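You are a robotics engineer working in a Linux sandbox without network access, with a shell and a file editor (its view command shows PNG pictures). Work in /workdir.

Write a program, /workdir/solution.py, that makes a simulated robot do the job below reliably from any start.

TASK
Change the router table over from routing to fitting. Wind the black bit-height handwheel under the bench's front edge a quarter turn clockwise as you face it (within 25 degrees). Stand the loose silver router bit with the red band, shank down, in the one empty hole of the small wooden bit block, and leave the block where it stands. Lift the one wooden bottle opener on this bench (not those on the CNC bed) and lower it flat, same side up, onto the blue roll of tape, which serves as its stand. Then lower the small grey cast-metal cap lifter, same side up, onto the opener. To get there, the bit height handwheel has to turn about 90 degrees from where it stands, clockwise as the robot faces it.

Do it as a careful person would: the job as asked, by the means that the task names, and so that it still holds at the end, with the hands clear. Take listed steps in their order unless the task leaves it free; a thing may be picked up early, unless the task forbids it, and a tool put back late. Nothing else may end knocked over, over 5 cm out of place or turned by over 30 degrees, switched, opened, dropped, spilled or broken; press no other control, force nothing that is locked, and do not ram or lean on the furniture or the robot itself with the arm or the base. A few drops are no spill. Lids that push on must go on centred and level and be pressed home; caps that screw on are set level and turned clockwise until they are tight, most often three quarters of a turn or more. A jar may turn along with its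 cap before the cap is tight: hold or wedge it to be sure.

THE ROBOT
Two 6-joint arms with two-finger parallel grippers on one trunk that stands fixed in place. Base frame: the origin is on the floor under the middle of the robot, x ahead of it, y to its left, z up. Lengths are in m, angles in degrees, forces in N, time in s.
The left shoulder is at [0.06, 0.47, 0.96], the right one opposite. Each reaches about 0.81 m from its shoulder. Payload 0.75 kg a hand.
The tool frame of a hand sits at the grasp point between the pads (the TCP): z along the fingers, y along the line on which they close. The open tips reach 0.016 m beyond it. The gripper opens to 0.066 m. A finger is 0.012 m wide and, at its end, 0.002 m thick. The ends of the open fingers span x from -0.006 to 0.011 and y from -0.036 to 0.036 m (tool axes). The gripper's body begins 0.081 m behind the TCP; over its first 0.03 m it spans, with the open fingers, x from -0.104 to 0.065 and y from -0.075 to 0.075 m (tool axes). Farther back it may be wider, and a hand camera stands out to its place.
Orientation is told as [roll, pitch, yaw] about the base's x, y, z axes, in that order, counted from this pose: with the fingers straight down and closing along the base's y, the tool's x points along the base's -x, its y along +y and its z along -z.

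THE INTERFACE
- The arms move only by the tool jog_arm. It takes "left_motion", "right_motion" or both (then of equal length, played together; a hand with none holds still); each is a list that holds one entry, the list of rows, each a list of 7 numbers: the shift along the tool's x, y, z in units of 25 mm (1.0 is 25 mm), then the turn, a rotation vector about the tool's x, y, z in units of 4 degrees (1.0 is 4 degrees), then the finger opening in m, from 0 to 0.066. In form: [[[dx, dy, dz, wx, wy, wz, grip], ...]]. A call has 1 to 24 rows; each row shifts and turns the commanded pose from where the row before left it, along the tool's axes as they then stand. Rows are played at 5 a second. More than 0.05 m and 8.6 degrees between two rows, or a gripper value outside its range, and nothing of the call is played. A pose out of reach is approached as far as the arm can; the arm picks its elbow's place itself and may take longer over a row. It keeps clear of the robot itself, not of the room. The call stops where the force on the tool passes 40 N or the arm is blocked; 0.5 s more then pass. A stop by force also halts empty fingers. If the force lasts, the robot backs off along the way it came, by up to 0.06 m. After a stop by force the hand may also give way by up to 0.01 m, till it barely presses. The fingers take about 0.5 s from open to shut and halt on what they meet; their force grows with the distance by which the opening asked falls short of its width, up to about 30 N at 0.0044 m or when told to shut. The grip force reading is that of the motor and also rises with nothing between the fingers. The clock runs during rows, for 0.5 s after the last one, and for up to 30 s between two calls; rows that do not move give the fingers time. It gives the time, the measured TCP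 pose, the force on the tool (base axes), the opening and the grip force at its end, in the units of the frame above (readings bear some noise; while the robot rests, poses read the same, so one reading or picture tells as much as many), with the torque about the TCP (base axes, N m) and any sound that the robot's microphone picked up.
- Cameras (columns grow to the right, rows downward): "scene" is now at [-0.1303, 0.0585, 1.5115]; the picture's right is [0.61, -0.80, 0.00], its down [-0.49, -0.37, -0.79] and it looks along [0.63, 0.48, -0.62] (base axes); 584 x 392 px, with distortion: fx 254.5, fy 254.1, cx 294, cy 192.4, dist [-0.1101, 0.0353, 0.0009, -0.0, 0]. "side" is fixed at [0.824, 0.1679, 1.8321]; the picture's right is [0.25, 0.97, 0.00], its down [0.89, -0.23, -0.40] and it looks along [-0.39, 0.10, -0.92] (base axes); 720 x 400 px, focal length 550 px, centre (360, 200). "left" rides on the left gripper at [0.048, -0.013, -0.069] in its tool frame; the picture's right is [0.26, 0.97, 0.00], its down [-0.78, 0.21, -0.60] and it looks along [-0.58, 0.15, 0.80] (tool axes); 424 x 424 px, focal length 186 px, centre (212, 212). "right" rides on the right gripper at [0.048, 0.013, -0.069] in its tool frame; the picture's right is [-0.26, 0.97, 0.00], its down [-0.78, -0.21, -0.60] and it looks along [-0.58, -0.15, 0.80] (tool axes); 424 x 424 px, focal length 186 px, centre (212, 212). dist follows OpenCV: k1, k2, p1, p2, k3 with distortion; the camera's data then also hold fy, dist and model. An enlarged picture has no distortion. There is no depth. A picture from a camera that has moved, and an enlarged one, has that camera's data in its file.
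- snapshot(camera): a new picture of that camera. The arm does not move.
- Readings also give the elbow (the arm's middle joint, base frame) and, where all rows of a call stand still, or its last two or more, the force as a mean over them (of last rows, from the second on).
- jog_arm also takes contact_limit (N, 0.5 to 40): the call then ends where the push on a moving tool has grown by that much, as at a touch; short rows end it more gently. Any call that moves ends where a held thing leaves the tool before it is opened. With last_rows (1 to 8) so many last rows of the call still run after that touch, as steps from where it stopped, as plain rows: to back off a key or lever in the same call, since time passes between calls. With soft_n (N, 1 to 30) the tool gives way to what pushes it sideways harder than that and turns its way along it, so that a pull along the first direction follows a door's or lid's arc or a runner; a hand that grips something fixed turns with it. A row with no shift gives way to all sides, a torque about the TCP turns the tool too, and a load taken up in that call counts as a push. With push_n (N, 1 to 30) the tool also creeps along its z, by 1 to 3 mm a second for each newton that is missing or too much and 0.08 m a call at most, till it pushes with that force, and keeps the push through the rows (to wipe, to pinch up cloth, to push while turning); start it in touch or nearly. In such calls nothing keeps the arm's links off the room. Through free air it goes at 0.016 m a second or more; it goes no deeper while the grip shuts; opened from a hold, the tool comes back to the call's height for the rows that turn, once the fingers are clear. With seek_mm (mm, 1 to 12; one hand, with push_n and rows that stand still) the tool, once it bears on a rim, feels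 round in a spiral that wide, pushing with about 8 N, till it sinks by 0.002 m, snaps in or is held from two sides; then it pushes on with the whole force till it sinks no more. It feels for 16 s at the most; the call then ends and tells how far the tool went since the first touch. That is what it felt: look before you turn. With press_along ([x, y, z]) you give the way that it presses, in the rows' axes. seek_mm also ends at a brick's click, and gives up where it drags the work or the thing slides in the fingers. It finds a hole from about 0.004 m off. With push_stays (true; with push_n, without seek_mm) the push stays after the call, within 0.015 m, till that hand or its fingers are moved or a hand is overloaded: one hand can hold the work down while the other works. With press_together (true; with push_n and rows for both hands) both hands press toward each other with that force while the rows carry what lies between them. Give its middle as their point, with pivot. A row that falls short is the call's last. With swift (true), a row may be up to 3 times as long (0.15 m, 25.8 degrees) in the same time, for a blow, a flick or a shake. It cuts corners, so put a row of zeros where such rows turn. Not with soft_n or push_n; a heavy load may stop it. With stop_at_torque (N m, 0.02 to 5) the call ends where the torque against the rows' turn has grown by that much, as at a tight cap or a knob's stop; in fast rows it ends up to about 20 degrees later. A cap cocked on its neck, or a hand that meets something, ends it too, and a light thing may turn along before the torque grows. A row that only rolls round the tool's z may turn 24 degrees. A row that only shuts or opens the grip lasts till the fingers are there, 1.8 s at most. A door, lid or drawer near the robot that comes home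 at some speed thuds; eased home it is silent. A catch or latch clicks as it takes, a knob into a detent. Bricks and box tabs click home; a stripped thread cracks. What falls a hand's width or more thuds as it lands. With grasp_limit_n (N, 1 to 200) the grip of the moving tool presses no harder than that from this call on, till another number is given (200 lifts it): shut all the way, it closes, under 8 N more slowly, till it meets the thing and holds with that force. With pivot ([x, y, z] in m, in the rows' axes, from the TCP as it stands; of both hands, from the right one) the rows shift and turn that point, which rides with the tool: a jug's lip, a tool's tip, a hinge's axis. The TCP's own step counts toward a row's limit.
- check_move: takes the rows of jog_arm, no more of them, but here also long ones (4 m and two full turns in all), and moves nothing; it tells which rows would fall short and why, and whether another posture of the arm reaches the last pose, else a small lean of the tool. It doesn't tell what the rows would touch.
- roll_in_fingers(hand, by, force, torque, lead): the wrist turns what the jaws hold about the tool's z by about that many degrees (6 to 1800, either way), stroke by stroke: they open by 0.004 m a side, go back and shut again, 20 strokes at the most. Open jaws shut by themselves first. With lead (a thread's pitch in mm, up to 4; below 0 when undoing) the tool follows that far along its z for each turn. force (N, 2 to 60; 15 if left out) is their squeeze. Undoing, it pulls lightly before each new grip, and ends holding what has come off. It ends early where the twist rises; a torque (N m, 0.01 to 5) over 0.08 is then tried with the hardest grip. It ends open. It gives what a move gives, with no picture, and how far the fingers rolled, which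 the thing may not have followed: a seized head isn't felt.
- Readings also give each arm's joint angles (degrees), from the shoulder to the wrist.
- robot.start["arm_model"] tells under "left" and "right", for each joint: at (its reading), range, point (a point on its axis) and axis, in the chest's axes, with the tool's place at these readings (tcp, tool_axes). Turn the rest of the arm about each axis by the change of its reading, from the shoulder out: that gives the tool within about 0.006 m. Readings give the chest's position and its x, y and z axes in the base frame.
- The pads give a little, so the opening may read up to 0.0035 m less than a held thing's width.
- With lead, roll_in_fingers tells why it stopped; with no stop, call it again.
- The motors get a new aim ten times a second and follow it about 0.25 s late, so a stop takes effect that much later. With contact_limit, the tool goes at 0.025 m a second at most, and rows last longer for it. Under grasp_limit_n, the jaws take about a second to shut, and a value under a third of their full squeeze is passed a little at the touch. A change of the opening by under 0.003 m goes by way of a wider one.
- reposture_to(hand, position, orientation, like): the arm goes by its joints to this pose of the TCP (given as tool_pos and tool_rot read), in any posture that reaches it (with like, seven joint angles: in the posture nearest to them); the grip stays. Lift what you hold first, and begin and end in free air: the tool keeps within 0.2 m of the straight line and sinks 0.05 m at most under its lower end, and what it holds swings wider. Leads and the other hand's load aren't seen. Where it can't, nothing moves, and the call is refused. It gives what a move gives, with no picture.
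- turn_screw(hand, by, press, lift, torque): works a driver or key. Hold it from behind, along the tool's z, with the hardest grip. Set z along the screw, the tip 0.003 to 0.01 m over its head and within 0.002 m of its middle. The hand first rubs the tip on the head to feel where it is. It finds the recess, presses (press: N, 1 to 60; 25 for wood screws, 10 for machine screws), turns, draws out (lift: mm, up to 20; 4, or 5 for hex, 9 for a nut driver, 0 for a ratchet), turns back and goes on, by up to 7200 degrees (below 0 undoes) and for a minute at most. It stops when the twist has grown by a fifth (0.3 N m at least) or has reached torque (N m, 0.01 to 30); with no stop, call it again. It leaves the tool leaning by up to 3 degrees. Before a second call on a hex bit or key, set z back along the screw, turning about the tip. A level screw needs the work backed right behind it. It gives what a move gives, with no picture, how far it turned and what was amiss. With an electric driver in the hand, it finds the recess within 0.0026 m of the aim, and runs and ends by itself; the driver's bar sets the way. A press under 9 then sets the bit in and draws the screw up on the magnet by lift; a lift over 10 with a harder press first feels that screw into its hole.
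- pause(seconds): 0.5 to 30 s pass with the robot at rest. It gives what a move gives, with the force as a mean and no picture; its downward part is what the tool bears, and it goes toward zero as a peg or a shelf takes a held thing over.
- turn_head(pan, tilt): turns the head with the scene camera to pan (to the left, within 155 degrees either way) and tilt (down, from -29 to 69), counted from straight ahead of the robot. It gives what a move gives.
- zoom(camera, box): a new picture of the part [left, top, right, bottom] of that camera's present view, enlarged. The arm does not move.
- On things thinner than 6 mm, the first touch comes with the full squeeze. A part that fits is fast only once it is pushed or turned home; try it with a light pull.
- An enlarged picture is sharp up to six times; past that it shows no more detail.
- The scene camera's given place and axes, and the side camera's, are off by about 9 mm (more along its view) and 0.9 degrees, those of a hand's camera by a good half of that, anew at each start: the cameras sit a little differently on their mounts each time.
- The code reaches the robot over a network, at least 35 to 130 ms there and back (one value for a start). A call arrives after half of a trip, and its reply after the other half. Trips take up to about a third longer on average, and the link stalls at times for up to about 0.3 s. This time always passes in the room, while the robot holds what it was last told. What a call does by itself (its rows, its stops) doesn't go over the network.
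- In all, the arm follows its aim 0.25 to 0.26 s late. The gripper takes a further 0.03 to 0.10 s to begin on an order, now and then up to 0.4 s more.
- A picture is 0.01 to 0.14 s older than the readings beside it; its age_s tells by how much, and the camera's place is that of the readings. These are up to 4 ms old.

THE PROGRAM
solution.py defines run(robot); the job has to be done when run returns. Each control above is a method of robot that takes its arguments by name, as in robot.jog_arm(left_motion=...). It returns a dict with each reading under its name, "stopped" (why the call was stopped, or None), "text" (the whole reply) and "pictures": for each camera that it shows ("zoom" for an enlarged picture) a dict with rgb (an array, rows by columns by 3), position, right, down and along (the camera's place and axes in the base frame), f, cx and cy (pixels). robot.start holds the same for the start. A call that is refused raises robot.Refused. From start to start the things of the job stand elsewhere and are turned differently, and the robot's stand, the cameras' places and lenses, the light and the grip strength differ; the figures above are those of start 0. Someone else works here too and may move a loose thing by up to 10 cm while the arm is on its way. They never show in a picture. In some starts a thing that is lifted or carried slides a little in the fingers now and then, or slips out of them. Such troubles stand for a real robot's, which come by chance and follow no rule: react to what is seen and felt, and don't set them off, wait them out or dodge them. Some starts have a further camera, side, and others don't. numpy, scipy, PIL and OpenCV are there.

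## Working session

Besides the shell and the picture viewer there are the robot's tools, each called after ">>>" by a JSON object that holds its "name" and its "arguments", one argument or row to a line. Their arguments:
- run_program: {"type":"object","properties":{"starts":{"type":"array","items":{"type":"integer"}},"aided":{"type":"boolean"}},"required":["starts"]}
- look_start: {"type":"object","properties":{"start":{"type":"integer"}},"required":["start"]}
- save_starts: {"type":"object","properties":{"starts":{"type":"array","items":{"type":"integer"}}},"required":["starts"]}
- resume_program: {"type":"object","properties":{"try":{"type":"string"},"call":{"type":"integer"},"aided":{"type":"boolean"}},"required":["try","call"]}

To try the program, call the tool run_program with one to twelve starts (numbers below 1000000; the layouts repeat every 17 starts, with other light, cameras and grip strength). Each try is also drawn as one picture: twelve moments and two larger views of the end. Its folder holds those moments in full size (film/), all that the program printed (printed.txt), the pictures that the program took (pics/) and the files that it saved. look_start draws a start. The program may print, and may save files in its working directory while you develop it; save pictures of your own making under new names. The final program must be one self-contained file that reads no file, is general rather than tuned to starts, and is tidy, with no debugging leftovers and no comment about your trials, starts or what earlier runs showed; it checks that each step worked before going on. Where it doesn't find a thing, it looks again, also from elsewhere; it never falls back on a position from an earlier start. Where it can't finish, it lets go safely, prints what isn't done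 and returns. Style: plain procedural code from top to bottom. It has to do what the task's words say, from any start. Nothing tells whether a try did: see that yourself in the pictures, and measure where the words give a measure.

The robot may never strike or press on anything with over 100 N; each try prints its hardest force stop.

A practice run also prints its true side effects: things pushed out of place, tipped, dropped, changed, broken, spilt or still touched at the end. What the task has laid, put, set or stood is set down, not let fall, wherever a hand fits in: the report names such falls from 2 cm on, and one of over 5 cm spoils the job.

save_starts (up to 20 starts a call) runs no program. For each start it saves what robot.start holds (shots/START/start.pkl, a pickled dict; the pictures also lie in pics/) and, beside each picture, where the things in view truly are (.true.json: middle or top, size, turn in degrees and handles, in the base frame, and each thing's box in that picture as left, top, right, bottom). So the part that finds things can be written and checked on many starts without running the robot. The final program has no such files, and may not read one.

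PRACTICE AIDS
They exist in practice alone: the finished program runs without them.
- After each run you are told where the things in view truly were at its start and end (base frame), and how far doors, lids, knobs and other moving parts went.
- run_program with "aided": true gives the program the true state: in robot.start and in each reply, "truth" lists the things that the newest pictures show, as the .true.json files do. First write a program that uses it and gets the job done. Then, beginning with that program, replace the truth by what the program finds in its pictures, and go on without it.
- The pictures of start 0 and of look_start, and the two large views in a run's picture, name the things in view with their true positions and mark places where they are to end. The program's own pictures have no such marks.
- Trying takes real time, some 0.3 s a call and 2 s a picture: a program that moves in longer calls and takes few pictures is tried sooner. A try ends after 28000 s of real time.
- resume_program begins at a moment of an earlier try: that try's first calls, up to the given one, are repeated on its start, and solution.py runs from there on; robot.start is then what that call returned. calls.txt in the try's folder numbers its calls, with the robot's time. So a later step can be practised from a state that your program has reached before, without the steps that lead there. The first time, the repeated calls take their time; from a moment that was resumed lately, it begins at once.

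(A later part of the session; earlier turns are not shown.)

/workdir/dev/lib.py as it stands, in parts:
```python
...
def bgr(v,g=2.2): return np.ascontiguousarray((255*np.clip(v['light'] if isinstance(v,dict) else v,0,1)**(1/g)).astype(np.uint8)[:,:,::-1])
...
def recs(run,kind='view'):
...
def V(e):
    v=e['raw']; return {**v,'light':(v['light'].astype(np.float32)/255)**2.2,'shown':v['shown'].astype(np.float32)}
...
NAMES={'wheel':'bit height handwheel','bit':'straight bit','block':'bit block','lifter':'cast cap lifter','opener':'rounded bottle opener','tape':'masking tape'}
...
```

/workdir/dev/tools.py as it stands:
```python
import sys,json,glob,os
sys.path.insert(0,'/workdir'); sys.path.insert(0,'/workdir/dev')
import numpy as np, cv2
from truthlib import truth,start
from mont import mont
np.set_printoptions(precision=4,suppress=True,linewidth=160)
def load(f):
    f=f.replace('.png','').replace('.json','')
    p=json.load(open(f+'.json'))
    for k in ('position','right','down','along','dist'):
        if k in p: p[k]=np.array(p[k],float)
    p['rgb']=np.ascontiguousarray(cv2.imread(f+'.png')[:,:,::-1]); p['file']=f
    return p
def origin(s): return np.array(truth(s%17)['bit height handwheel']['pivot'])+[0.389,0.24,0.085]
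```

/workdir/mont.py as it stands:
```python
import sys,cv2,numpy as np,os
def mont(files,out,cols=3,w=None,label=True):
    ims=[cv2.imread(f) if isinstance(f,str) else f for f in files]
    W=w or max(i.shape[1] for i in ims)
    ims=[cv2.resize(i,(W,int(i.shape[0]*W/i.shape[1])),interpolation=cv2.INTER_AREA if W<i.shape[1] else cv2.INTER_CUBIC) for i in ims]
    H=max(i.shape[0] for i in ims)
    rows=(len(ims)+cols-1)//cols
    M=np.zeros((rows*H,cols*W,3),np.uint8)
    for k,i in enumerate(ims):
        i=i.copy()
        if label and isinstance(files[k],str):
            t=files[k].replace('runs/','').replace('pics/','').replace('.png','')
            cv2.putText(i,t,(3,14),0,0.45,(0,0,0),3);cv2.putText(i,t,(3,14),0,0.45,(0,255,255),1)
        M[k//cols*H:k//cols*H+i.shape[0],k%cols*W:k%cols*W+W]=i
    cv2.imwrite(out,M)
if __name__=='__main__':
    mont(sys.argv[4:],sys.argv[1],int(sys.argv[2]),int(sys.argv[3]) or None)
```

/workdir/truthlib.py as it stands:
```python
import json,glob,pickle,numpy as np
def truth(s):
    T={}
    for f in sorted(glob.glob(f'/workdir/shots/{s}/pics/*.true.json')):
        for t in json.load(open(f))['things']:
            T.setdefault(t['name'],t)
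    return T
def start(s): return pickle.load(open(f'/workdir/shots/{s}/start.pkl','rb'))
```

```bash
cd /workdir; cat src/c_vision.py; cat src/d_world.py; cat dev/debug.py; cat dev/lib.py; cat dev/e12.py; nproc; free -g
```

```text
# ---------------------------------------------------------------- pictures

def as_view(picture, pose=None):
    """A picture without distortion, in linear light, with its camera's pose (the stated one by default)."""
    rgb, centre = picture["rgb"], np.array([picture["cx"], picture["cy"]]) - 0.5
    if picture.get("dist") is not None:
        lens = np.array([[picture["f"], 0, centre[0]], [0, picture["fy"], centre[1]], [0, 0, 1]])
        ideal = np.array([[picture["f"], 0, centre[0]], [0, picture["f"], centre[1]], [0, 0, 1]])
        rgb = cv2.undistort(rgb, lens, np.array(picture["dist"]), None, ideal)
    if pose is None:
        axes = np.column_stack([picture["right"], picture["down"], picture["along"]])
        pose = rigid(picture["position"], rotation_of(axes))
    return dict(light=(rgb.astype(np.float32) / 255) ** 2.2, f=picture["f"], centre=centre, pose=pose,
                shown=np.pad(np.ones(np.subtract(rgb.shape[:2], 6), np.float32), 3))


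def project(view, points, pose=None):
    pose = view["pose"] if pose is None else pose
    seen = (np.asarray(points) - pose[:3, 3]) @ pose[:3, :3]
    return view["centre"] + view["f"] * seen[..., :2] / np.maximum(seen[..., 2:], 1e-3)


def sample(image, pixels):
    grid = np.clip(pixels, -1e4, 1e4).reshape(len(pixels), -1, 2).astype(np.float32)
    return cv2.remap(image, grid, None, cv2.INTER_LINEAR).reshape(pixels.shape[:-1] + image.shape[2:])


def zoom(robot, camera, view, point, span):
    """An enlarged view, about span metres high at the point, of a camera whose whole view is given."""
    size = np.array(view["shown"].shape[::-1])
    share = np.clip(span * view["f"] / carried(inv(view["pose"]), point)[2] / size[1], 1 / 6, 1)
    corner = np.clip(project(view, point) - size * share / 2, 0, size * (1 - share))
    box = np.r_[corner, corner + size * share].astype(int).tolist()
    return as_view(robot.zoom(camera=camera, box=box)["pictures"]["zoom"], view["pose"])


def from_above(view, low, high, height, cell):
    """The view laid onto a level plane, as a map with rows along x and columns along y, and what it covers."""
    xs, ys = np.meshgrid(np.arange(low[0], high[0], cell), np.arange(low[1], high[1], cell), indexing="ij")
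    pixels = project(view, np.dstack([xs, ys, np.full_like(xs, height)]))
    return sample(view["light"], pixels), sample(view["shown"], pixels) > 0.99


# ---------------------------------------------------------------- fitting models to edges

# An edge is a row of seven numbers: a point, a point a little farther along it, and its kind.
# Seen along the edge, its left side is the darker or the lighter one, or either; or it is a dark line.
DARKER, LIGHTER, EITHER, DARK_LINE = range(4)


def edges_along(corners, kind, spacing):
    rows = []
    for start, end in zip(np.array(corners[:-1], float), np.array(corners[1:], float)):
        count = max(1, round(norm(end - start) / spacing))
        points = start + np.outer((np.arange(count) + 0.5) / count, end - start)
        rows.append(np.c_[points, points + 1e-4 * (end - start) / norm(end - start), np.full(count, kind)])
    return np.vstack(rows)


def edges_moved(pose, edges):
    return np.c_[carried(pose, edges[:, :3]), carried(pose, edges[:, 3:6]), edges[:, 6]]


def edge_strengths(view, camera, edges, reach):
    """How strongly each edge shows at offsets of up to reach pixels across it."""
    start = project(view, edges[:, :3], camera)
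    along = project(view, edges[:, 3:6], camera) - start
    along /= norm(along, axis=1, keepdims=True) + 1e-12
    across = along[:, ::-1] * [1, -1]
    offsets = np.arange(-reach - 6, reach + 6.25, 0.5)
    pixels = start[:, None] + offsets[:, None] * across[:, None]
    profile = sum(sample(view["light"], pixels + k * along[:, None]) for k in (-1.5, 0, 1.5)) / 3
    slopes = gaussian_filter1d(profile, 1.6, axis=1, order=1) / (profile.mean((1, 2), keepdims=True) + 0.01)
    slope = slopes.mean(2)
    falls, rises = np.maximum(-slope, 0), np.maximum(slope, 0)
    dips = np.sqrt(np.max([np.roll(falls, k, 1) * np.roll(rises, -k, 1) for k in range(2, 10)], 0))
    strength = np.choose(edges[:, 6:].astype(int), [falls, rises, np.sqrt(slope ** 2 + 4 * slopes.var(2)), dips])
    shown = maximum_filter1d(1 - sample(view["shown"], pixels), 7, axis=1) < 0.01
    return across, offsets[12:-12], np.where(shown, strength, np.nan)[:, 12:-12]


def edge_slopes(model, state, spread, across):
    """How many pixels each edge moves across itself for a step along each column of spread."""
    def places(values):
        return np.vstack([project(view, edges[:, :3], camera) for view, camera, edges in model(values)])
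    now = places(state)
    return np.array([((places(state + 1e-3 * step) - now) * across).sum(1) * 1e3 for step in spread.T]).T


def search(model, guess, spread, reach):
    """The state near the guess that puts most edges on edges of the pictures, found by trying many."""
    found = [edge_strengths(*part, reach) for part in model(guess)]
    strength = np.nan_to_num(np.vstack([part[2] for part in found]))
    useful = strength.max(1) > 0.04
    if useful.sum() < 10:
        return guess
    slopes = edge_slopes(model, guess, spread, np.vstack([part[0] for part in found]))[useful]
    strength = np.minimum(strength[useful] / 0.08, 1) ** 2
    random = np.random.default_rng(0)
    trials = random.normal(size=(4000, spread.shape[1]))
    for blur in (6, 4, 2.5, 1.5, 1):
        blurred = gaussian_filter1d(maximum_filter1d(strength, int(2 * blur) + 1, axis=1), blur, axis=1)
        blurred[:, [0, -1]] = 0
        columns = np.clip(np.rint(2 * (trials @ slopes.T + reach)), 0, 4 * reach).astype(int)
        scores = blurred[np.arange(len(slopes)), columns].sum(1) - 0.5 * (trials ** 2).sum(1)
        best = trials[np.argsort(-scores)[:60]]
        scatter = min(0.5, blur / np.sqrt((slopes ** 2).sum(1).mean()))
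        trials = np.vstack([best, random.normal(np.repeat(best, 30, 0), scatter)])
    return guess + spread @ best[0]


def fit(model, guess, spread, start=None, reaches=(6, 4, 3, 2, 2)):
    """Pulls a model onto the nearest edges. model(state) lists (view, camera pose, edges) for each view.

    Gives the state, the share of the edges in sight that were met, and the covariance."""
    state = np.array(guess if start is None else start, float)
    for reach in reaches:
        found = [edge_strengths(*part, reach) for part in model(state)]
        offsets, strength = found[0][1][1:-1], np.vstack([part[2] for part in found])
        before, here, after = strength[:, :-2], strength[:, 1:-1], strength[:, 2:]
        peaks = (here >= before) & (here > after) & (here > 0.02)
        merit = np.where(peaks, np.sqrt(here) * np.exp(-1.1 * (offsets / reach) ** 2), 0)
        exact = offsets + 0.25 * (before - after) / np.minimum(before - 2 * here + after, -1e-9)
        met = peaks.any(1)
        misses = np.where(met, exact[np.arange(len(met)), merit.argmax(1)], 0)
        slopes = edge_slopes(model, state, spread, np.vstack([part[0] for part in found])) * met[:, None]
        step = np.zeros(spread.shape[1])
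        for scale in (reach / 2, reach / 3, reach / 4, reach / 4):
            weights = 2 / (1 + ((misses - slopes @ step) / scale) ** 2)
            stiffness = slopes.T @ (slopes * weights[:, None]) + np.eye(len(step))
            step = np.linalg.solve(stiffness, slopes.T @ (weights * misses) - np.linalg.pinv(spread) @ (state - guess))
        state = state + spread @ step
    in_sight = np.isfinite(strength[:, 2 * reach]).sum()
    quality = (met & (abs(misses - slopes @ step) < 1)).sum() / max(in_sight, 0.25 * len(met))
    return state, quality, spread @ inv(stiffness) @ spread.T


# ---------------------------------------------------------------- the router table

# The bench frame has its origin where the router's bit comes through the top, x away from the front edge.
BENCH_HEIGHT = 0.83
FRONT_EDGE = -0.415
TOP_FRONT, TOP_SIDE = -0.3365, 0.4112
TRACK_FRONT, TRACK_BACK = -0.154, -0.1243
PLATE_FRONT, PLATE_SIDE = -0.1121, 0.1486
TABLE_EDGES = np.vstack([edges_along([(*start, 0), (*end, 0)], kind, 0.009) for start, end, kind in [
    ((TOP_FRONT, -0.4), (TOP_FRONT, 0.4), DARK_LINE),
    ((-0.33, TOP_SIDE), (-0.16, TOP_SIDE), DARK_LINE), ((-0.12, TOP_SIDE), (0.1, TOP_SIDE), DARK_LINE),
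    ((-0.33, -TOP_SIDE), (-0.16, -TOP_SIDE), DARK_LINE), ((-0.12, -TOP_SIDE), (0.1, -TOP_SIDE), DARK_LINE),
    ((TRACK_FRONT, 0.7), (TRACK_FRONT, -0.7), DARKER), ((TRACK_BACK, -0.7), (TRACK_BACK, 0.7), DARKER),
    ((PLATE_FRONT, 0.13), (PLATE_FRONT, -0.13), DARKER),
    ((-0.09, -PLATE_SIDE), (0.09, -PLATE_SIDE), DARKER), ((0.09, PLATE_SIDE), (-0.09, PLATE_SIDE), DARKER),
    ((FRONT_EDGE, -0.7), (FRONT_EDGE, 0.7), DARKER)]])


def spot_table(view):
    """A rough pose of the bench frame, from the pattern of white top, black parts and wood, and its score."""
    cell, low = 0.008, np.array([0.0, -1.5])
    light, covered = from_above(view, low, (1.5, 1.5), BENCH_HEIGHT, cell)
    logs = np.log(light + 0.01)
    features = np.dstack([logs.mean(2), 2 * (logs[..., 0] - logs[..., 2])])
    features[~covered] = features[covered].mean(0) if covered.any() else 0
    grid = np.dstack([*np.meshgrid(np.arange(-0.4, 0.1, cell), np.arange(-0.55, 0.55, cell), indexing="ij")])
    trials = []
    for yaw in range(-18, 19, 2):
        x, y = np.moveaxis(grid @ turn(Z, yaw)[:2, :2], 2, 0)
        pattern = np.where(((x > TOP_FRONT) & (abs(y) < TOP_SIDE))[..., None], (0, 0), (-0.5, 2))
        pattern[(x > TRACK_FRONT) & (x < TRACK_BACK) | (x > PLATE_FRONT) & (abs(y) < PLATE_SIDE)] = (-2.5, 0)
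        scores = cv2.matchTemplate(features, pattern.astype(np.float32), cv2.TM_CCOEFF_NORMED)
        scores *= cv2.matchTemplate(np.float32(covered), np.ones_like(x, np.float32), cv2.TM_CCORR) > 0.6 * x.size
        place = low + cell * np.array(np.unravel_index(scores.argmax(), scores.shape)) - grid[0, 0]
        trials.append((scores.max(), rigid((*place, BENCH_HEIGHT)) @ turn(Z, yaw)))
    return max(trials, key=lambda trial: trial[0])


def turn_head_to(robot, camera_place, point):
    way = point - camera_place
    robot.turn_head(pan=float(bearing(way)), tilt=float(min(bearing([norm(way[:2]), -way[2]]), 68)))


def look_from_head(job, point):
    """Turns the head to a point on the bench and finds the camera's true pose from the table's lines."""
    robot, base = job["robot"], job["base"]
    turn_head_to(robot, robot.start["pictures"]["scene"]["position"], carried(inv(base), point))
    view = as_view(robot.snapshot(camera="scene")["pictures"]["scene"])
    stated, spread = view["pose"], np.diag([0.012] * 3 + [0.015] * 3)
    views = [view]

    def model(change):
        return [(each, nudged(base @ stated, change), TABLE_EDGES) for each in views]
    change, _, _ = fit(model, np.zeros(6), spread, search(model, np.zeros(6), spread, 15))
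    view["pose"] = nudged(base @ stated, change)
    views = [zoom(robot, "scene", view, (-0.19, y, 0), 0.55) for y in (-0.2, 0.25)]
    change, quality, _ = fit(model, np.zeros(6), spread, change)
    view["pose"] = nudged(base @ stated, change)
    log("head", quality, change)  #D
    if quality < 0.55:
        return False
    base = turn(Z, bearing((view["pose"] @ inv(stated))[:2, 0]))
    base[:3, 3] = (view["pose"][:3, 3] - carried(base, stated[:3, 3])) * [1, 1, 0] - BENCH_HEIGHT * Z
    job.update(scene=view, base=base)
    return True


def find_table(job):
    robot = job["robot"]
    pan, tilt = robot.start["head pan, tilt"]
    for pan, tilt in ((pan, tilt), (0, 45), (35, 45), (-35, 45)):
        robot.turn_head(pan=pan, tilt=tilt)
        score, bench = spot_table(as_view(robot.snapshot(camera="scene")["pictures"]["scene"]))
        job["base"] = inv(bench)
        if score > 0.3 and look_from_head(job, (-0.27, 0.1, 0)):
            for arm in job["arms"]:
                arm["base"] = job["base"]
            return True
    return False


# ---------------------------------------------------------------- calibrating the hands

FINGERTIP = np.array([0.0025, 0, 0.0169])


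def finger_corners(opening, depth):
    """The four corners of the finger on the tool's +y side, this far back from its tip."""
    return np.array([(x, opening / 2 + y, FINGERTIP[2] - depth)
                     for x in (0.0074 + 0.204 * depth, -0.0025 - 0.358 * depth)
                     for y in (0.1005 * depth, 0.0022 + 0.437 * depth)])


def finger_edges(opening):
    """The outline of both fingers as the hand's camera sees it, in the tool frame."""
    tip, near, middle, far = (finger_corners(opening, depth) for depth in (0, 0.001, 0.03, 0.05))
    one = np.vstack([edges_along(corners, DARKER, 0.0012) for corners in (
        (middle[1], near[1]), (tip[0] - 0.001 * X, tip[2] + 0.001 * X), (near[2], far[2]))])
    return np.vstack([one, np.c_[one[:, :6] * [1, -1, 1, 1, -1, 1], np.full(len(one), LIGHTER)]])


def hide(view, points):
    """Takes the part of a view that the points enclose out of use."""
    outline = cv2.convexHull(np.clip(project(view, points), -5000, 5000).astype(np.int32))
    cv2.fillConvexPoly(view["shown"], outline, 0)
    cv2.polylines(view["shown"], [outline], True, 0, 7)


def hide_fingers(arm, view):
    corners = np.vstack([finger_corners(arm["width"], depth) for depth in (0, 0.07)])
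    for side in (1, -1):
        hide(view, carried(view["pose"] @ inv(arm["mount"]), corners * [1, side, 1]))
    return view


def look_from_hand(arm):
    """A view of the hand's camera. The table's lines in it sharpen what is known of the arm's errors."""
    hand = arm["hand"]
    view = hide_fingers(arm, as_view(arm["robot"].snapshot(camera=hand)["pictures"][hand]))
    arm["joints"] = inverse(hand, view["pose"] @ inv(CAMERA_MOUNT[hand]))
    camera = tool_pose(arm) @ arm["mount"]
    edges = TABLE_EDGES[carried(inv(camera), TABLE_EDGES[:, :3])[:, 2] > 0.04]
    edges = edges[sample(view["shown"], project(view, edges[:, :3], camera)) > 0] if len(edges) else edges
    spread = np.linalg.cholesky(arm["doubt"] + np.diag(FRESH_DOUBT ** 2))

    def model(errors):
        return [(view, true_pose(arm, arm["joints"], errors) @ arm["mount"], edges)]
    view["trusted"] = False
    if len(edges) > 40:
        errors, quality, doubt = fit(model, arm["errors"], spread, search(model, arm["errors"], spread, 40))
        view["trusted"] = quality > 0.45
        before = tool_pose(arm)  #D
        if view["trusted"]:
            arm.update(errors=errors, doubt=doubt)
        log("  look", hand, len(edges), quality, (tool_pose(arm) - before)[:3, 3] * 1e3, np.degrees(rotation_of(tool_pose(arm) @ inv(before))))  #D
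    view["pose"] = tool_pose(arm) @ arm["mount"]
    return view


def find_mount(arm):
    """Finds where the camera sits on the hand from the outline of the fingers against the white top."""
    robot, hand, nominal = arm["robot"], arm["hand"], CAMERA_MOUNT[arm["hand"]]
    shots = []
    for opening, span in ((OPEN, 0.11), (0.02, 0.09)):
        if arm["grip"] != opening:
            set_grip(arm, opening)
        whole = as_view(robot.start["pictures"][hand], nominal)
        shots.append((zoom(robot, hand, whole, (0, 0, 0), span), finger_edges(arm["width"])))

    def model(change):
        return [(view, nudged(nominal, change), edges) for view, edges in shots]
    spread = np.diag([0.005] * 3 + [0.008] * 3)
    change, quality, _ = fit(model, np.zeros(6), spread, search(model, np.zeros(6), spread, 90), (15, 10, 6, 4, 2, 2))
    log("mount", hand, quality, change)  #D
    if quality > 0.6:
        arm["mount"] = nudged(nominal, change)
    return quality > 0.6


def hover_pose(arm, point, yaw=0):
    """A pose high over the point, with the fingers leaning as the reach asks."""
    way = point - shoulder_of(arm)
    lean = np.clip(200 * (norm(way[:2]) - 0.56), -10, 20)
    return overhead(arm, rigid(point) @ turn(Z, bearing(way)) @ turn(Y, -lean) @ turn(Z, yaw) @ FINGERS_DOWN)


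def calibrate(arm):
    """Learns the camera's mount and the arm's errors over the white top; tells whether that worked."""
    if arm["calibrated"]:
        return True
    mounted, looks = False, 0
    for x, y, yaw in ((-0.23, 0.24, 0), (-0.28, 0.12, 45), (-0.2, 0.18, -30), (-0.25, 0.3, 20), (-0.3, 0.05, 0)):
        travel(arm, hover_pose(arm, np.array([x, np.clip(shoulder_of(arm)[1], -y, y), 0]), yaw * SIDE[arm["hand"]]))
        mounted = mounted or find_mount(arm)
        looks += mounted and look_from_hand(arm)["trusted"]
        if looks == 2:
            arm["calibrated"] = True
            break
    return arm["calibrated"]


import pickle  #D
np.set_printoptions(precision=4, suppress=True, linewidth=220)  #D
DBG = dict(n=0, robot=None, time=0, calls=0)  #D
def log(*a):  #D
    with open("log.txt", "a") as f: print("%4d %6.1f" % (DBG["calls"], DBG["time"]), *[round(float(x), 4) if isinstance(x, (float, np.floating)) else x for x in a], file=f)  #D
def record(*a):  #D
    with open("rec.pkl", "ab") as f: pickle.dump(a, f)  #D
def keep(tag, view, **k):  #D
    record("view", tag, {**view, "light": np.rint(255 * view["light"] ** (1 / 2.2)).astype(np.uint8), "shown": view["shown"] > 0.5}, {**k, "call": DBG["calls"], "truth": dict(TRUTH)})  #D
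TRUTH = {}  #D
class Spy:  #D
    def __init__(self, robot):  #D
        self.robot, self.start, self.Refused = robot, robot.start, robot.Refused  #D
        TRUTH.update({t["name"]: t for t in robot.start.get("truth") or []})  #D
    def __getattr__(self, name):  #D
        def call(**k):  #D
            DBG["calls"] += 1  #D
            r = getattr(self.robot, name)(**k); DBG["time"] = r.get("time_s", DBG["time"])  #D
            TRUTH.update({t["name"]: t for t in r.get("truth") or []})  #D
            for key in r:  #D
                if "sound" in key or "hear" in key: log("SOUND", key, r[key])  #D
            return r  #D
        return call  #D
import sys,glob,os,json,pickle,time
sys.path.insert(0,'/workdir'); sys.path.insert(0,'/workdir/dev')
from tools import load,origin,truth,start,mont
for _f in sorted(glob.glob('/workdir/src/*.py')): exec(compile(open(_f).read(),_f,'exec'))
np.set_printoptions(precision=4,suppress=True,linewidth=200)
def bgr(v,g=2.2): return np.ascontiguousarray((255*np.clip(v['light'] if isinstance(v,dict) else v,0,1)**(1/g)).astype(np.uint8)[:,:,::-1])
def draw(view,camera,edges,k=2,g=2.2,col=(0,255,0),im=None):
    if im is None: im=cv2.resize(bgr(view,g),None,fx=k,fy=k,interpolation=cv2.INTER_CUBIC)
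    for a in project(view,edges[:,:3],camera):
        if abs(a).max()<2000: cv2.circle(im,tuple(np.rint(((a+.5)*k-.5)*8).astype(int).tolist()),6,col,-1,cv2.LINE_AA,3)
    return im
def recs(run,kind='view'):
    out=[]
    for fn in sorted(glob.glob(f'/workdir/runs/{run}/rec.pkl')):
      with open(fn,'rb') as f:
        while True:
            try: a=pickle.load(f)
            except EOFError: break
            if a[0]!=kind: continue
            if kind=='view': out.append(dict(tag=a[1],raw=a[2],run=fn.split('/')[-2],**a[3]))
            else: out.append(a[1:])
    return out
def V(e):
    v=e['raw']; return {**v,'light':(v['light'].astype(np.float32)/255)**2.2,'shown':v['shown'].astype(np.float32)}
def log(*a): pass
def record(*a): pass
def keep(*a,**k): pass
NAMES={'wheel':'bit height handwheel','bit':'straight bit','block':'bit block','lifter':'cast cap lifter','opener':'rounded bottle opener','tape':'masking tape'}
def true_of(e,k):
    t=e['truth'][NAMES[k]]; O=origin(int(e['run'].split('start')[1])); return rigid((np.array(t['centre'])-O)*[1,1,0])@turn(Z,t.get('yaw',0))
def ortho(v,T,h,hx,hy,cell,grid=0.01,g=2.2):
    xs,ys=np.meshgrid(np.arange(-hx,hx,cell),np.arange(hy,-hy,-cell)); px=project(v,carried(T,np.dstack([xs,ys,0*xs+h]))); im=bgr(sample(v['light'],px),g); o=im.copy()
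    for x in np.arange(-30,31)*grid:
        c=(0,0,255) if abs(x)<1e-9 else (0,200,0)
        cv2.line(o,(int(round((x+hx)/cell)),0),(int(round((x+hx)/cell)),9999),c); cv2.line(o,(0,int(round((hy-x)/cell))),(9999,int(round((hy-x)/cell))),c)
    return cv2.addWeighted(im,.7,o,.3,0)
def run(robot):
    robot=Spy(robot)
    job=dict(robot=robot,arms=[new_arm(robot,h) for h in SIDE])
    for arm in job['arms']: arm['base']=rigid(-0.83*Z); park(arm)
    print(find_table(job)); keep('scene',job['scene'],base=job['base'])
    O=np.array(TRUTH['bit height handwheel']['pivot'])+[0.389,0.24,0.085]; print(job['base'][:3,3]+O,bearing(job['base'][:2,0]))
    for y in (-0.05,0.4): keep('wide',zoom(robot,'scene',job['scene'],(-0.25,y,0),0.42),O=O)
    N={'wheel':('bit height handwheel',.14),'bit':('straight bit',.12),'block':('bit block',.14),'lifter':('cast cap lifter',.12),'opener':('rounded bottle opener',.3),'tape':('masking tape',.16)}
    for k,(n,span) in N.items(): keep('s_'+k,zoom(robot,'scene',job['scene'],np.array(TRUTH[n]['centre'])-O,span),O=O)
    if not HANDS: return
    for arm in job['arms']:
        print(calibrate(arm))
        for k,(n,span) in N.items():
            P=np.array(TRUTH[n]['centre'])-O; way=P-shoulder_of(arm)
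            if norm(way[:2])>0.68: continue
            for yaw,lean in ((0,0),(70,0),(-70,0)) if k!='wheel' else ((0,0),):
                T=rigid(P*[1,1,0])@turn(Z,bearing(way)+yaw)@rigid((-0.05,0,0))@turn(Y,-lean)@FINGERS_DOWN
                travel(arm,T); v=look_from_hand(arm); keep('hw_'+k,v,O=O)
                keep('h_'+k,hide_fingers(arm,zoom(robot,arm['hand'],v,P,span)),O=O)
                if k=='bit': keep('gripper',zoom(robot,'scene',job['scene'],carried(tool_pose(arm),-0.08*Z),0.3),tool=tool_pose(arm),hand=arm['hand'],width=arm['width'])
        park(arm)
HANDS=False
2
               total        used        free      shared  buff/cache   available
Mem:               3           0           3           0           0           3
Swap:              0           0           0
```

View /workdir/start0/pics/000_scene.png

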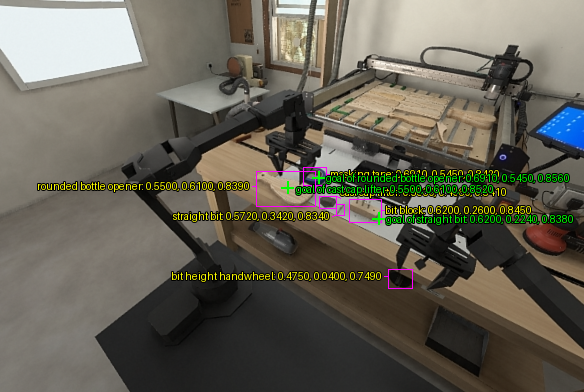

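```bash
cd /workdir; cat dev/tools.py; cat > dev/t.py <<'E'
from lib import *
for s in range(17):
    O=origin(s); t=truth(s)
    if isinstance(t,list): t={a['name']:a for a in t}
    out=f"{s:2d} O {O[0]:.3f} {O[1]:.3f} "
    for k in ('bit','block','lifter','opener','tape'):
        a=t.get(NAMES[k])
        if a: c=np.array(a['centre'])-O; out+=f"| {k} {c[0]:.3f} {c[1]:.3f} {a.get('yaw',0):.0f} "
    print(out)
E
python3 dev/t.py
```

```text
import sys,json,glob,os
sys.path.insert(0,'/workdir'); sys.path.insert(0,'/workdir/dev')
import numpy as np, cv2
from truthlib import truth,start
from mont import mont
np.set_printoptions(precision=4,suppress=True,linewidth=160)
def load(f):
    f=f.replace('.png','').replace('.json','')
    p=json.load(open(f+'.json'))
    for k in ('position','right','down','along','dist'):
        if k in p: p[k]=np.array(p[k],float)
    p['rgb']=np.ascontiguousarray(cv2.imread(f+'.png')[:,:,::-1]); p['file']=f
    return p
def origin(s): return np.array(truth(s%17)['bit height handwheel']['pivot'])+[0.389,0.24,0.085]
 0 O 0.875 0.280 | bit -0.303 0.062 90 | block -0.255 -0.020 -90 | lifter -0.292 0.126 103 | opener -0.325 0.330 -90 | tape -0.184 0.265 -90 
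 1 O 0.875 0.080 | bit -0.303 0.063 90 | block -0.255 -0.020 -90 | lifter -0.206 0.095 -30 | opener -0.325 0.330 -90 | tape -0.184 0.265 -90 
 2 O 0.825 -0.070 | bit -0.303 0.062 90 | block -0.255 -0.020 -90 | lifter -0.308 0.152 169 | opener -0.339 0.351 85 | tape -0.184 0.260 3 
 3 O 0.725 -0.070 | bit -0.303 0.063 90 | block -0.255 -0.020 -90 | lifter -0.253 0.132 -110 | opener -0.325 0.330 -90 | tape -0.165 0.365 101 
 4 O 0.825 0.030 | bit -0.303 0.063 90 | block -0.255 -0.020 -90 | lifter -0.197 0.127 175 | opener -0.325 0.330 -90 | tape -0.164 0.241 -92 
 5 O 0.725 -0.070 | bit -0.303 0.063 90 | block -0.255 -0.020 -90 | lifter -0.349 0.129 176 | opener -0.344 0.376 -90 | tape -0.167 0.290 171 
 6 O 0.725 0.030 | bit -0.303 0.063 90 | block -0.255 -0.020 -90 | lifter -0.184 0.124 29 | opener -0.325 0.330 -90 | tape -0.184 0.265 -90 
 7 O 0.725 0.030 | bit -0.303 0.063 90 | block -0.255 -0.020 -90 | lifter -0.185 0.143 -57 | opener -0.325 0.330 -90 | tape -0.166 0.312 9 
 8 O 0.825 0.030 | bit -0.303 0.062 90 | block -0.255 -0.020 -90 | lifter -0.286 0.130 -98 | opener -0.299 0.442 -178 | tape -0.184 0.265 -90 
 9 O 0.925 -0.570 | bit -0.303 0.062 90 | lifter -0.191 0.137 103 | opener -0.254 0.420 2 | tape -0.305 0.267 6 
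10 O 0.825 -0.070 | bit -0.303 0.063 90 | block -0.255 -0.020 -90 | lifter -0.211 0.160 -174 | opener -0.355 0.338 93 | tape -0.176 0.358 53 
11 O 0.925 0.230 | bit -0.303 0.062 90 | lifter -0.280 0.135 -160 | opener -0.361 0.339 89 | tape -0.188 0.334 10 
12 O 0.825 -0.070 | bit -0.303 0.063 90 | block -0.255 -0.020 -90 | lifter -0.212 0.122 -3 | opener -0.325 0.330 -90 | tape -0.184 0.265 -90 
13 O 0.725 -0.270 | bit -0.303 0.063 90 | block -0.255 -0.020 -90 | lifter -0.209 0.124 -171 | opener -0.300 0.457 179 | tape -0.184 0.265 -90 
14 O 0.775 -0.020 | bit -0.303 0.063 90 | block -0.255 -0.020 -90 | lifter -0.189 0.116 69 | opener -0.333 0.358 -89 | tape -0.184 0.265 -90 
15 O 0.825 0.030 | bit -0.303 0.062 90 | block -0.255 -0.020 -90 | lifter -0.273 0.131 94 | opener -0.325 0.330 -90 | tape -0.166 0.295 -83 
16 O 0.675 -0.020 | bit -0.303 0.063 90 | block -0.255 -0.020 -90 | lifter -0.300 0.134 179 | opener -0.325 0.330 -90 | tape -0.184 0.265 -90 
```

```bash
cd /workdir; cat > dev/t.py <<'E'
from lib import *
R=recs('01[45]*')
ims=[bgr(V(e)) for e in R if e['tag']=='wide']
print(len(ims),ims[0].shape,[ (e['run']) for e in R if e['tag']=='wide'])
mont(ims[:12],'v/a.png',4,480)
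ims=[bgr(V(e)) for e in R if e['tag'].startswith('s_') and e['run'] in('014_start6','015_start0')]
mont(ims,'v/b.png',4,480)
E
python3 dev/t.py; cat mont.py
```

```text
20 (391, 584, 3) ['014_start13', '014_start13', '014_start6', '014_start6', '015_start0', '015_start0', '015_start1', '015_start1', '015_start10', '015_start10', '015_start11', '015_start11', '015_start16', '015_start16', '015_start5', '015_start5', '015_start8', '015_start8', '015_start9', '015_start9']
import sys,cv2,numpy as np,os
def mont(files,out,cols=3,w=None,label=True):
    ims=[cv2.imread(f) if isinstance(f,str) else f for f in files]
    W=w or max(i.shape[1] for i in ims)
    ims=[cv2.resize(i,(W,int(i.shape[0]*W/i.shape[1])),interpolation=cv2.INTER_AREA if W<i.shape[1] else cv2.INTER_CUBIC) for i in ims]
    H=max(i.shape[0] for i in ims)
    rows=(len(ims)+cols-1)//cols
    M=np.zeros((rows*H,cols*W,3),np.uint8)
    for k,i in enumerate(ims):
        i=i.copy()
        if label and isinstance(files[k],str):
            t=files[k].replace('runs/','').replace('pics/','').replace('.png','')
            cv2.putText(i,t,(3,14),0,0.45,(0,0,0),3);cv2.putText(i,t,(3,14),0,0.45,(0,255,255),1)
        M[k//cols*H:k//cols*H+i.shape[0],k%cols*W:k%cols*W+W]=i
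    cv2.imwrite(out,M)
if __name__=='__main__':
    mont(sys.argv[4:],sys.argv[1],int(sys.argv[2]),int(sys.argv[3]) or None)
```

View /workdir/v/a.png

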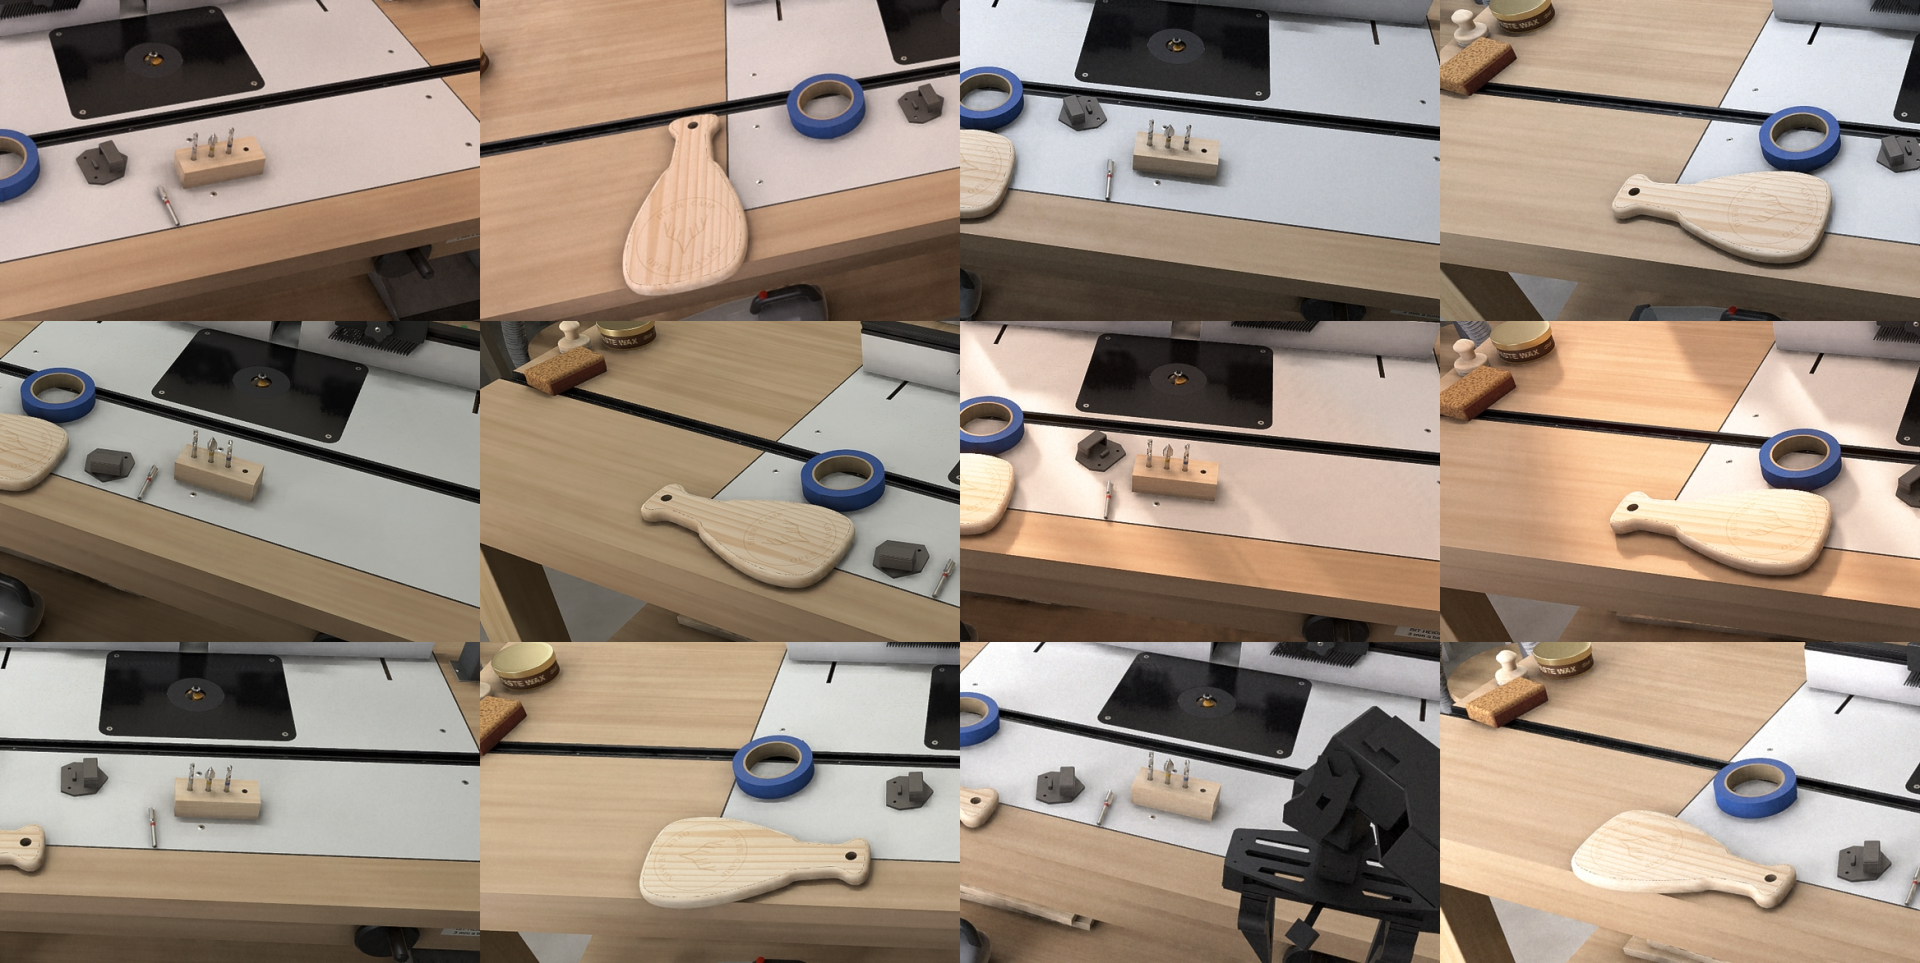

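View /workdir/v/b.png

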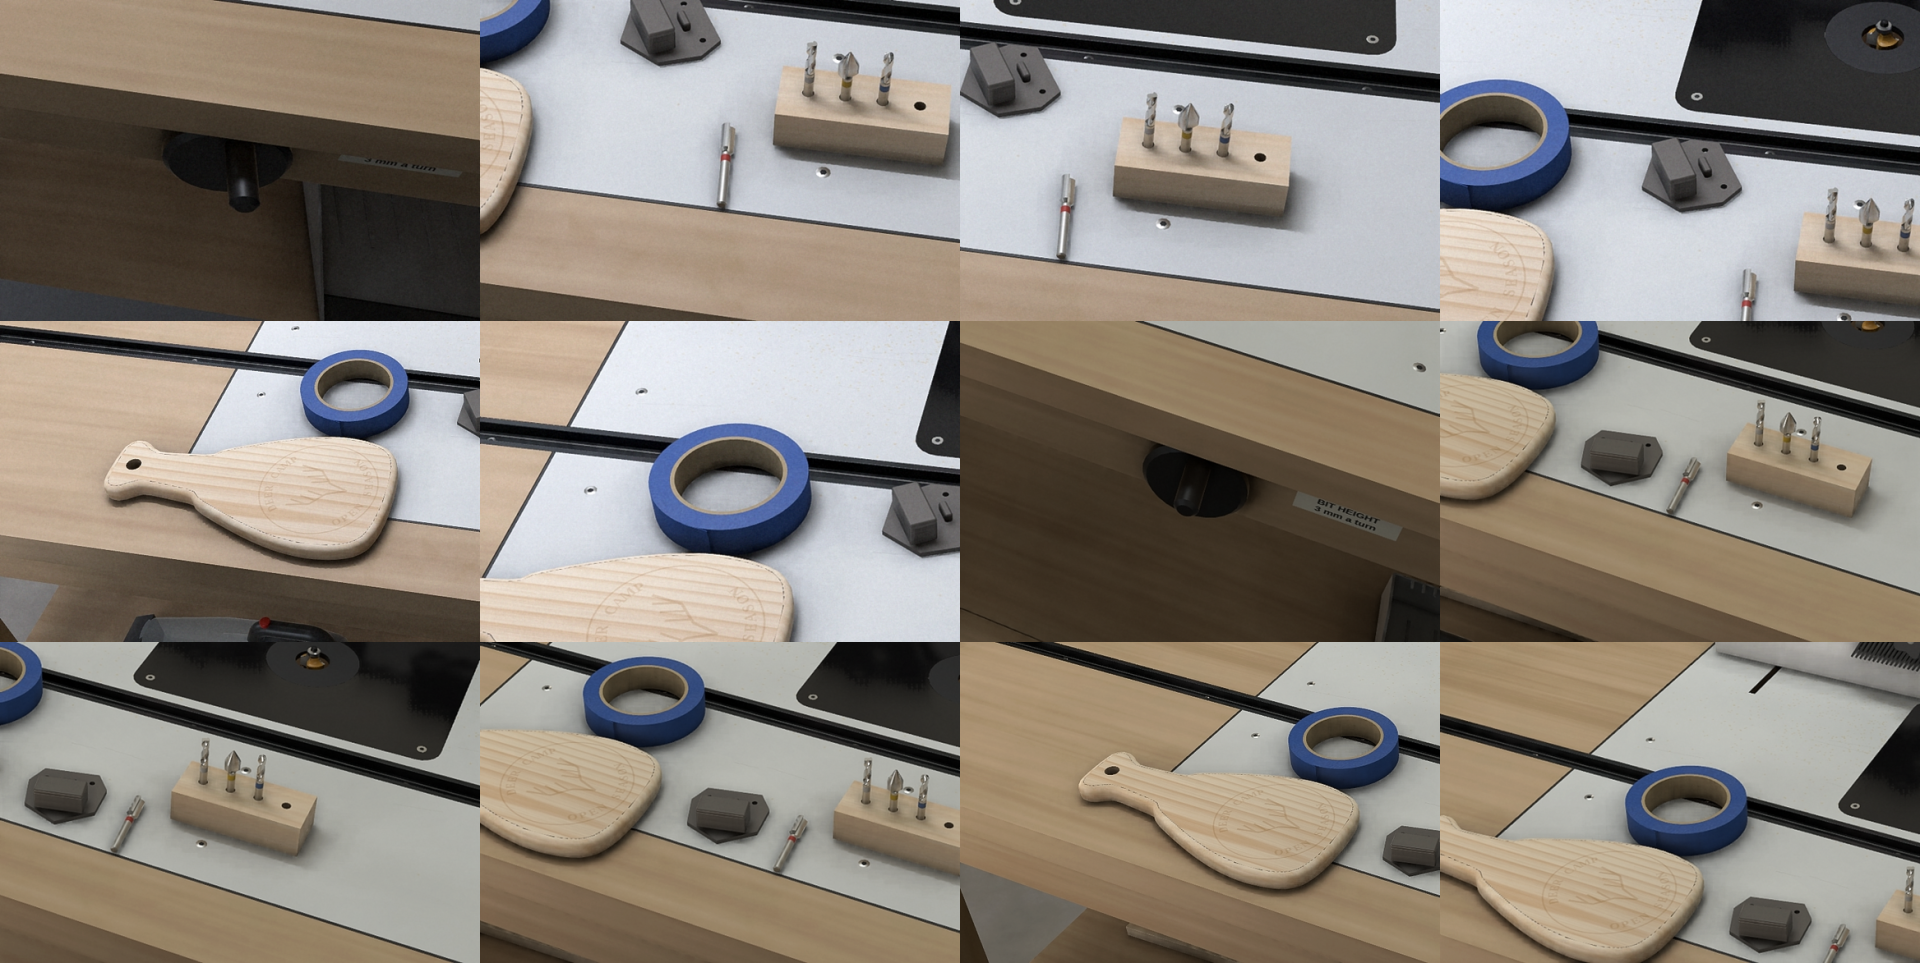

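```bash
cd /workdir; cat > dev/t.py <<'E'
from lib import *
t=truth(0)
for k,a in t.items(): print(k,a)
R=recs('014_start6')
print(R[-1]['truth'].keys())
E
python3 dev/t.py; head -30 runs/014_start6/calls.txt | cut -c1-200; sed -n 1,30p runs/014_start6/log.txt | cut -c1-200
```

```text
bit height handwheel {'name': 'bit height handwheel', 'centre': [0.475, 0.04, 0.749], 'handles': [[0.446, 0.04, 0.773]], 'moves': 'turns', 'axis': [1.0, 0.0, 0.0], 'pivot': [0.486, 0.04, 0.745], 'now': -0.0, 'shut_open': [0.0, 360.0], 'box': [29, 121, 72, 150]}
straight bit {'name': 'straight bit', 'centre': [0.572, 0.342, 0.834], 'size': [0.01, 0.01, 0.064], 'yaw': 90.0, 'tilt': 88, 'foot_top_z': [0.827, 0.842], 'box': [166, 211, 170, 234]}
fourth bit hole {'name': 'fourth bit hole', 'top': [0.62, 0.224, 0.838], 'size': [0.008, 0.008], 'yaw': 0.0}
rounded bottle opener {'name': 'rounded bottle opener', 'centre': [0.55, 0.61, 0.839], 'size': [0.28, 0.146, 0.019], 'yaw': -90.0, 'tilt': 0, 'foot_top_z': [0.83, 0.849], 'box': [217, 206, 271, 254]}
masking tape {'name': 'masking tape', 'centre': [0.691, 0.545, 0.842], 'size': [0.112, 0.112, 0.025], 'yaw': -90.0, 'tilt': 0, 'foot_top_z': [0.83, 0.855], 'box': [213, 252, 252, 284]}
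cast cap lifter {'name': 'cast cap lifter', 'centre': [0.583, 0.406, 0.841], 'size': [0.068, 0.066, 0.023], 'yaw': 103.0, 'tilt': 0, 'foot_top_z': [0.83, 0.853], 'box': [180, 220, 206, 240]}
end mill {'name': 'end mill', 'centre': [0.62, 0.296, 0.871], 'size': [0.006, 0.006, 0.066], 'yaw': 0.0, 'tilt': 0, 'foot_top_z': [0.838, 0.904], 'box': [137, 239, 146, 255]}
v-groove bit {'name': 'v-groove bit', 'centre': [0.62, 0.272, 0.869], 'size': [0.013, 0.013, 0.063], 'yaw': 0.0, 'tilt': 0, 'foot_top_z': [0.838, 0.901], 'box': [127, 237, 136, 251]}
ball-nose bit {'name': 'ball-nose bit', 'centre': [0.62, 0.248, 0.871], 'size': [0.006, 0.006, 0.066], 'yaw': 0.0, 'tilt': 0, 'foot_top_z': [0.838, 0.904], 'box': [116, 236, 126, 250]}
bit block {'name': 'bit block', 'centre': [0.62, 0.26, 0.845], 'size': [0.11, 0.044, 0.03], 'yaw': -90.0, 'tilt': 0, 'foot_top_z': [0.83, 0.86], 'box': [119, 222, 156, 248]}
dict_keys(['bit height handwheel', 'straight bit', 'fourth bit hole', 'rounded bottle opener', 'masking tape', 'cast cap lifter', 'v-groove bit', 'ball-nose bit', 'end mill', 'bit block', 'sander switch', 'battery pack', 'outfeed featherboard knob', 'outfeed featherboard', 'round-over bit', 'router fence', 'guide bearing', 'infeed featherboard knob', 'infeed featherboard', 'router switch', 'infeed fence knob'])
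1 5.2 s jog_arm
2 6.0 s reposture_to
3 11.4 s jog_arm
4 14.0 s jog_arm
5 14.8 s reposture_to
6 15.9 s turn_head
7 16.0 s snapshot
8 17.2 s turn_head
9 17.3 s snapshot
10 17.6 s zoom
11 17.7 s zoom
12 17.9 s zoom
13 18.0 s zoom
14 18.1 s zoom
15 18.1 s zoom
16 18.2 s zoom
17 18.3 s zoom
18 18.4 s zoom
19 18.5 s zoom
20 23.9 s jog_arm
21 25.1 s jog_arm
22 25.2 s zoom
23 26.6 s jog_arm
24 26.7 s zoom
25 27.0 s snapshot
26 30.7 s jog_arm
27 30.8 s snapshot
28 33.8 s jog_arm
29 34.0 s snapshot
30 34.1 s zoom
  11   17.2 head 0.9387 [ 0.0052 -0.0035 -0.0047  0.0049 -0.001  -0.0051]
  24   26.6 mount left 0.8813 [-0.0055  0.0067  0.0041  0.0017 -0.0037  0.0004]
  25   26.6   look left 112 0.9082 [12.7355  4.3455  0.9545] [1.2881 1.2156 0.0451]
  27   30.7   look left 227 0.8045 [ 0.5159 -0.271   0.1045] [ 0.2829 -0.0118  0.1145]
  29   33.8   look left 159 0.9013 [-0.3463 -0.0351 -0.0033] [-0.1463  0.094  -0.0895]
  33   38.2   look left 128 0.8983 [-0.2094 -0.147   0.0215] [-0.0985  0.0387 -0.0135]
  38   45.1   look left 216 0.9466 [ 0.8601  0.3009 -0.1348] [ 0.1872 -0.1011  0.0583]
  42   49.4   look left 154 0.8973 [-0.7638  0.2633  0.1071] [-0.08    0.0935 -0.0284]
  45   53.7   look left 147 0.9556 [ 0.1065 -0.2718 -0.29  ] [-0.0615  0.015  -0.0332]
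  49   60.5   look left 211 0.9806 [ 1.0521 -0.3216  0.0982] [ 0.0434 -0.2319  0.0375]
  52   65.2   look left 72 0.5909 [-1.9352  0.2565  0.2154] [-0.0093  0.2302 -0.0144]
  55   69.4   look left 109 0.8173 [ 0.383  -1.3311  0.1398] [-0.1491  0.0421  0.0944]
  59   76.2   look left 219 0.8272 [ 0.5553  1.5839 -0.6363] [ 0.323   0.0132 -0.0976]
  62   80.9   look left 112 0.6893 [-1.3208 -0.8155  0.6022] [-0.0984 -0.0499  0.0567]
  65   85.1   look left 103 0.9072 [ 0.1447 -0.8192 -0.4282] [-0.1664 -0.08   -0.0111]
  69   92.0   look left 349 0.8429 [ 0.5464  1.4598 -0.2801] [ 0.2281 -0.035   0.0685]
  72   96.0   look left 78 0.8904 [-1.0012 -0.0883  0.5969] [-0.0498  0.0737 -0.0328]
  75  100.3   look left 135 0.8492 [ 0.1573 -0.7561  0.1048] [-0.2406 -0.0206 -0.0757]
  79  107.3   look left 321 0.8312 [ 0.1388  1.0535 -0.1443] [ 0.2688 -0.0876  0.0208]
  87  123.1 mount right 0.869 [ 0.0003 -0.0041  0.0013 -0.0036 -0.0004 -0.0022]
  88  123.1   look right 118 1.0 [13.5405 -1.2266  2.9807] [ 1.9979  2.9842 -0.4216]
  90  127.0   look right 208 0.8856 [0.8435 0.882  1.2111] [ 0.0339 -0.0226 -0.1537]
  92  130.6   look right 173 0.9881 [ 0.4846 -0.259  -0.7565] [0.2148 0.0011 0.2107]
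  95  134.4   look right 191 0.8251 [ 0.3315 -0.232   1.1869] [-0.0185  0.0607 -0.1648]
  99  138.8   look right 100 0.8316 [ 0.5279 -0.1008 -0.1613] [-0.0151 -0.0863  0.065 ]
 104  145.7   look right 143 1.0 [-0.7219  0.3598  0.7035] [ 0.1069  0.0457 -0.0404]
 108  149.8   look right 164 0.9872 [-0.2383 -0.2465 -0.5511] [-0.1068  0.092   0.0345]
 111  154.0   look right 216 0.9902 [ 0.7441 -0.122  -0.5914] [-0.0633 -0.0558 -0.0129]
 115  160.9   look right 143 0.9559 [-0.719   0.2027  0.5906] [0.0904 0.0285 0.006 ]
```

```bash
cd /workdir; cat > dev/t.py <<'E'
from lib import *
R=recs('014*')
print([(e['tag'],e['run'][4:]) for e in R if e['tag'].startswith('h_')])
ims=[bgr(V(e)) for e in R if e['tag'] in('h_bit',)][:8]+[bgr(V(e)) for e in R if e['tag'] in('h_block',)][:2]+[bgr(V(e),4) for e in R if e['tag'] in('h_wheel',)][:2]
mont(ims,'v/a.png',4,480)
E
python3 dev/t.py
```

```text
[('h_opener', 'start13'), ('h_opener', 'start13'), ('h_opener', 'start13'), ('h_wheel', 'start13'), ('h_bit', 'start13'), ('h_bit', 'start13'), ('h_bit', 'start13'), ('h_block', 'start13'), ('h_block', 'start13'), ('h_block', 'start13'), ('h_lifter', 'start13'), ('h_lifter', 'start13'), ('h_lifter', 'start13'), ('h_tape', 'start13'), ('h_tape', 'start13'), ('h_tape', 'start13'), ('h_bit', 'start6'), ('h_bit', 'start6'), ('h_bit', 'start6'), ('h_block', 'start6'), ('h_block', 'start6'), ('h_block', 'start6'), ('h_lifter', 'start6'), ('h_lifter', 'start6'), ('h_lifter', 'start6'), ('h_opener', 'start6'), ('h_opener', 'start6'), ('h_opener', 'start6'), ('h_tape', 'start6'), ('h_tape', 'start6'), ('h_tape', 'start6'), ('h_wheel', 'start6'), ('h_bit', 'start6'), ('h_bit', 'start6'), ('h_bit', 'start6'), ('h_block', 'start6'), ('h_block', 'start6'), ('h_block', 'start6')]
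```

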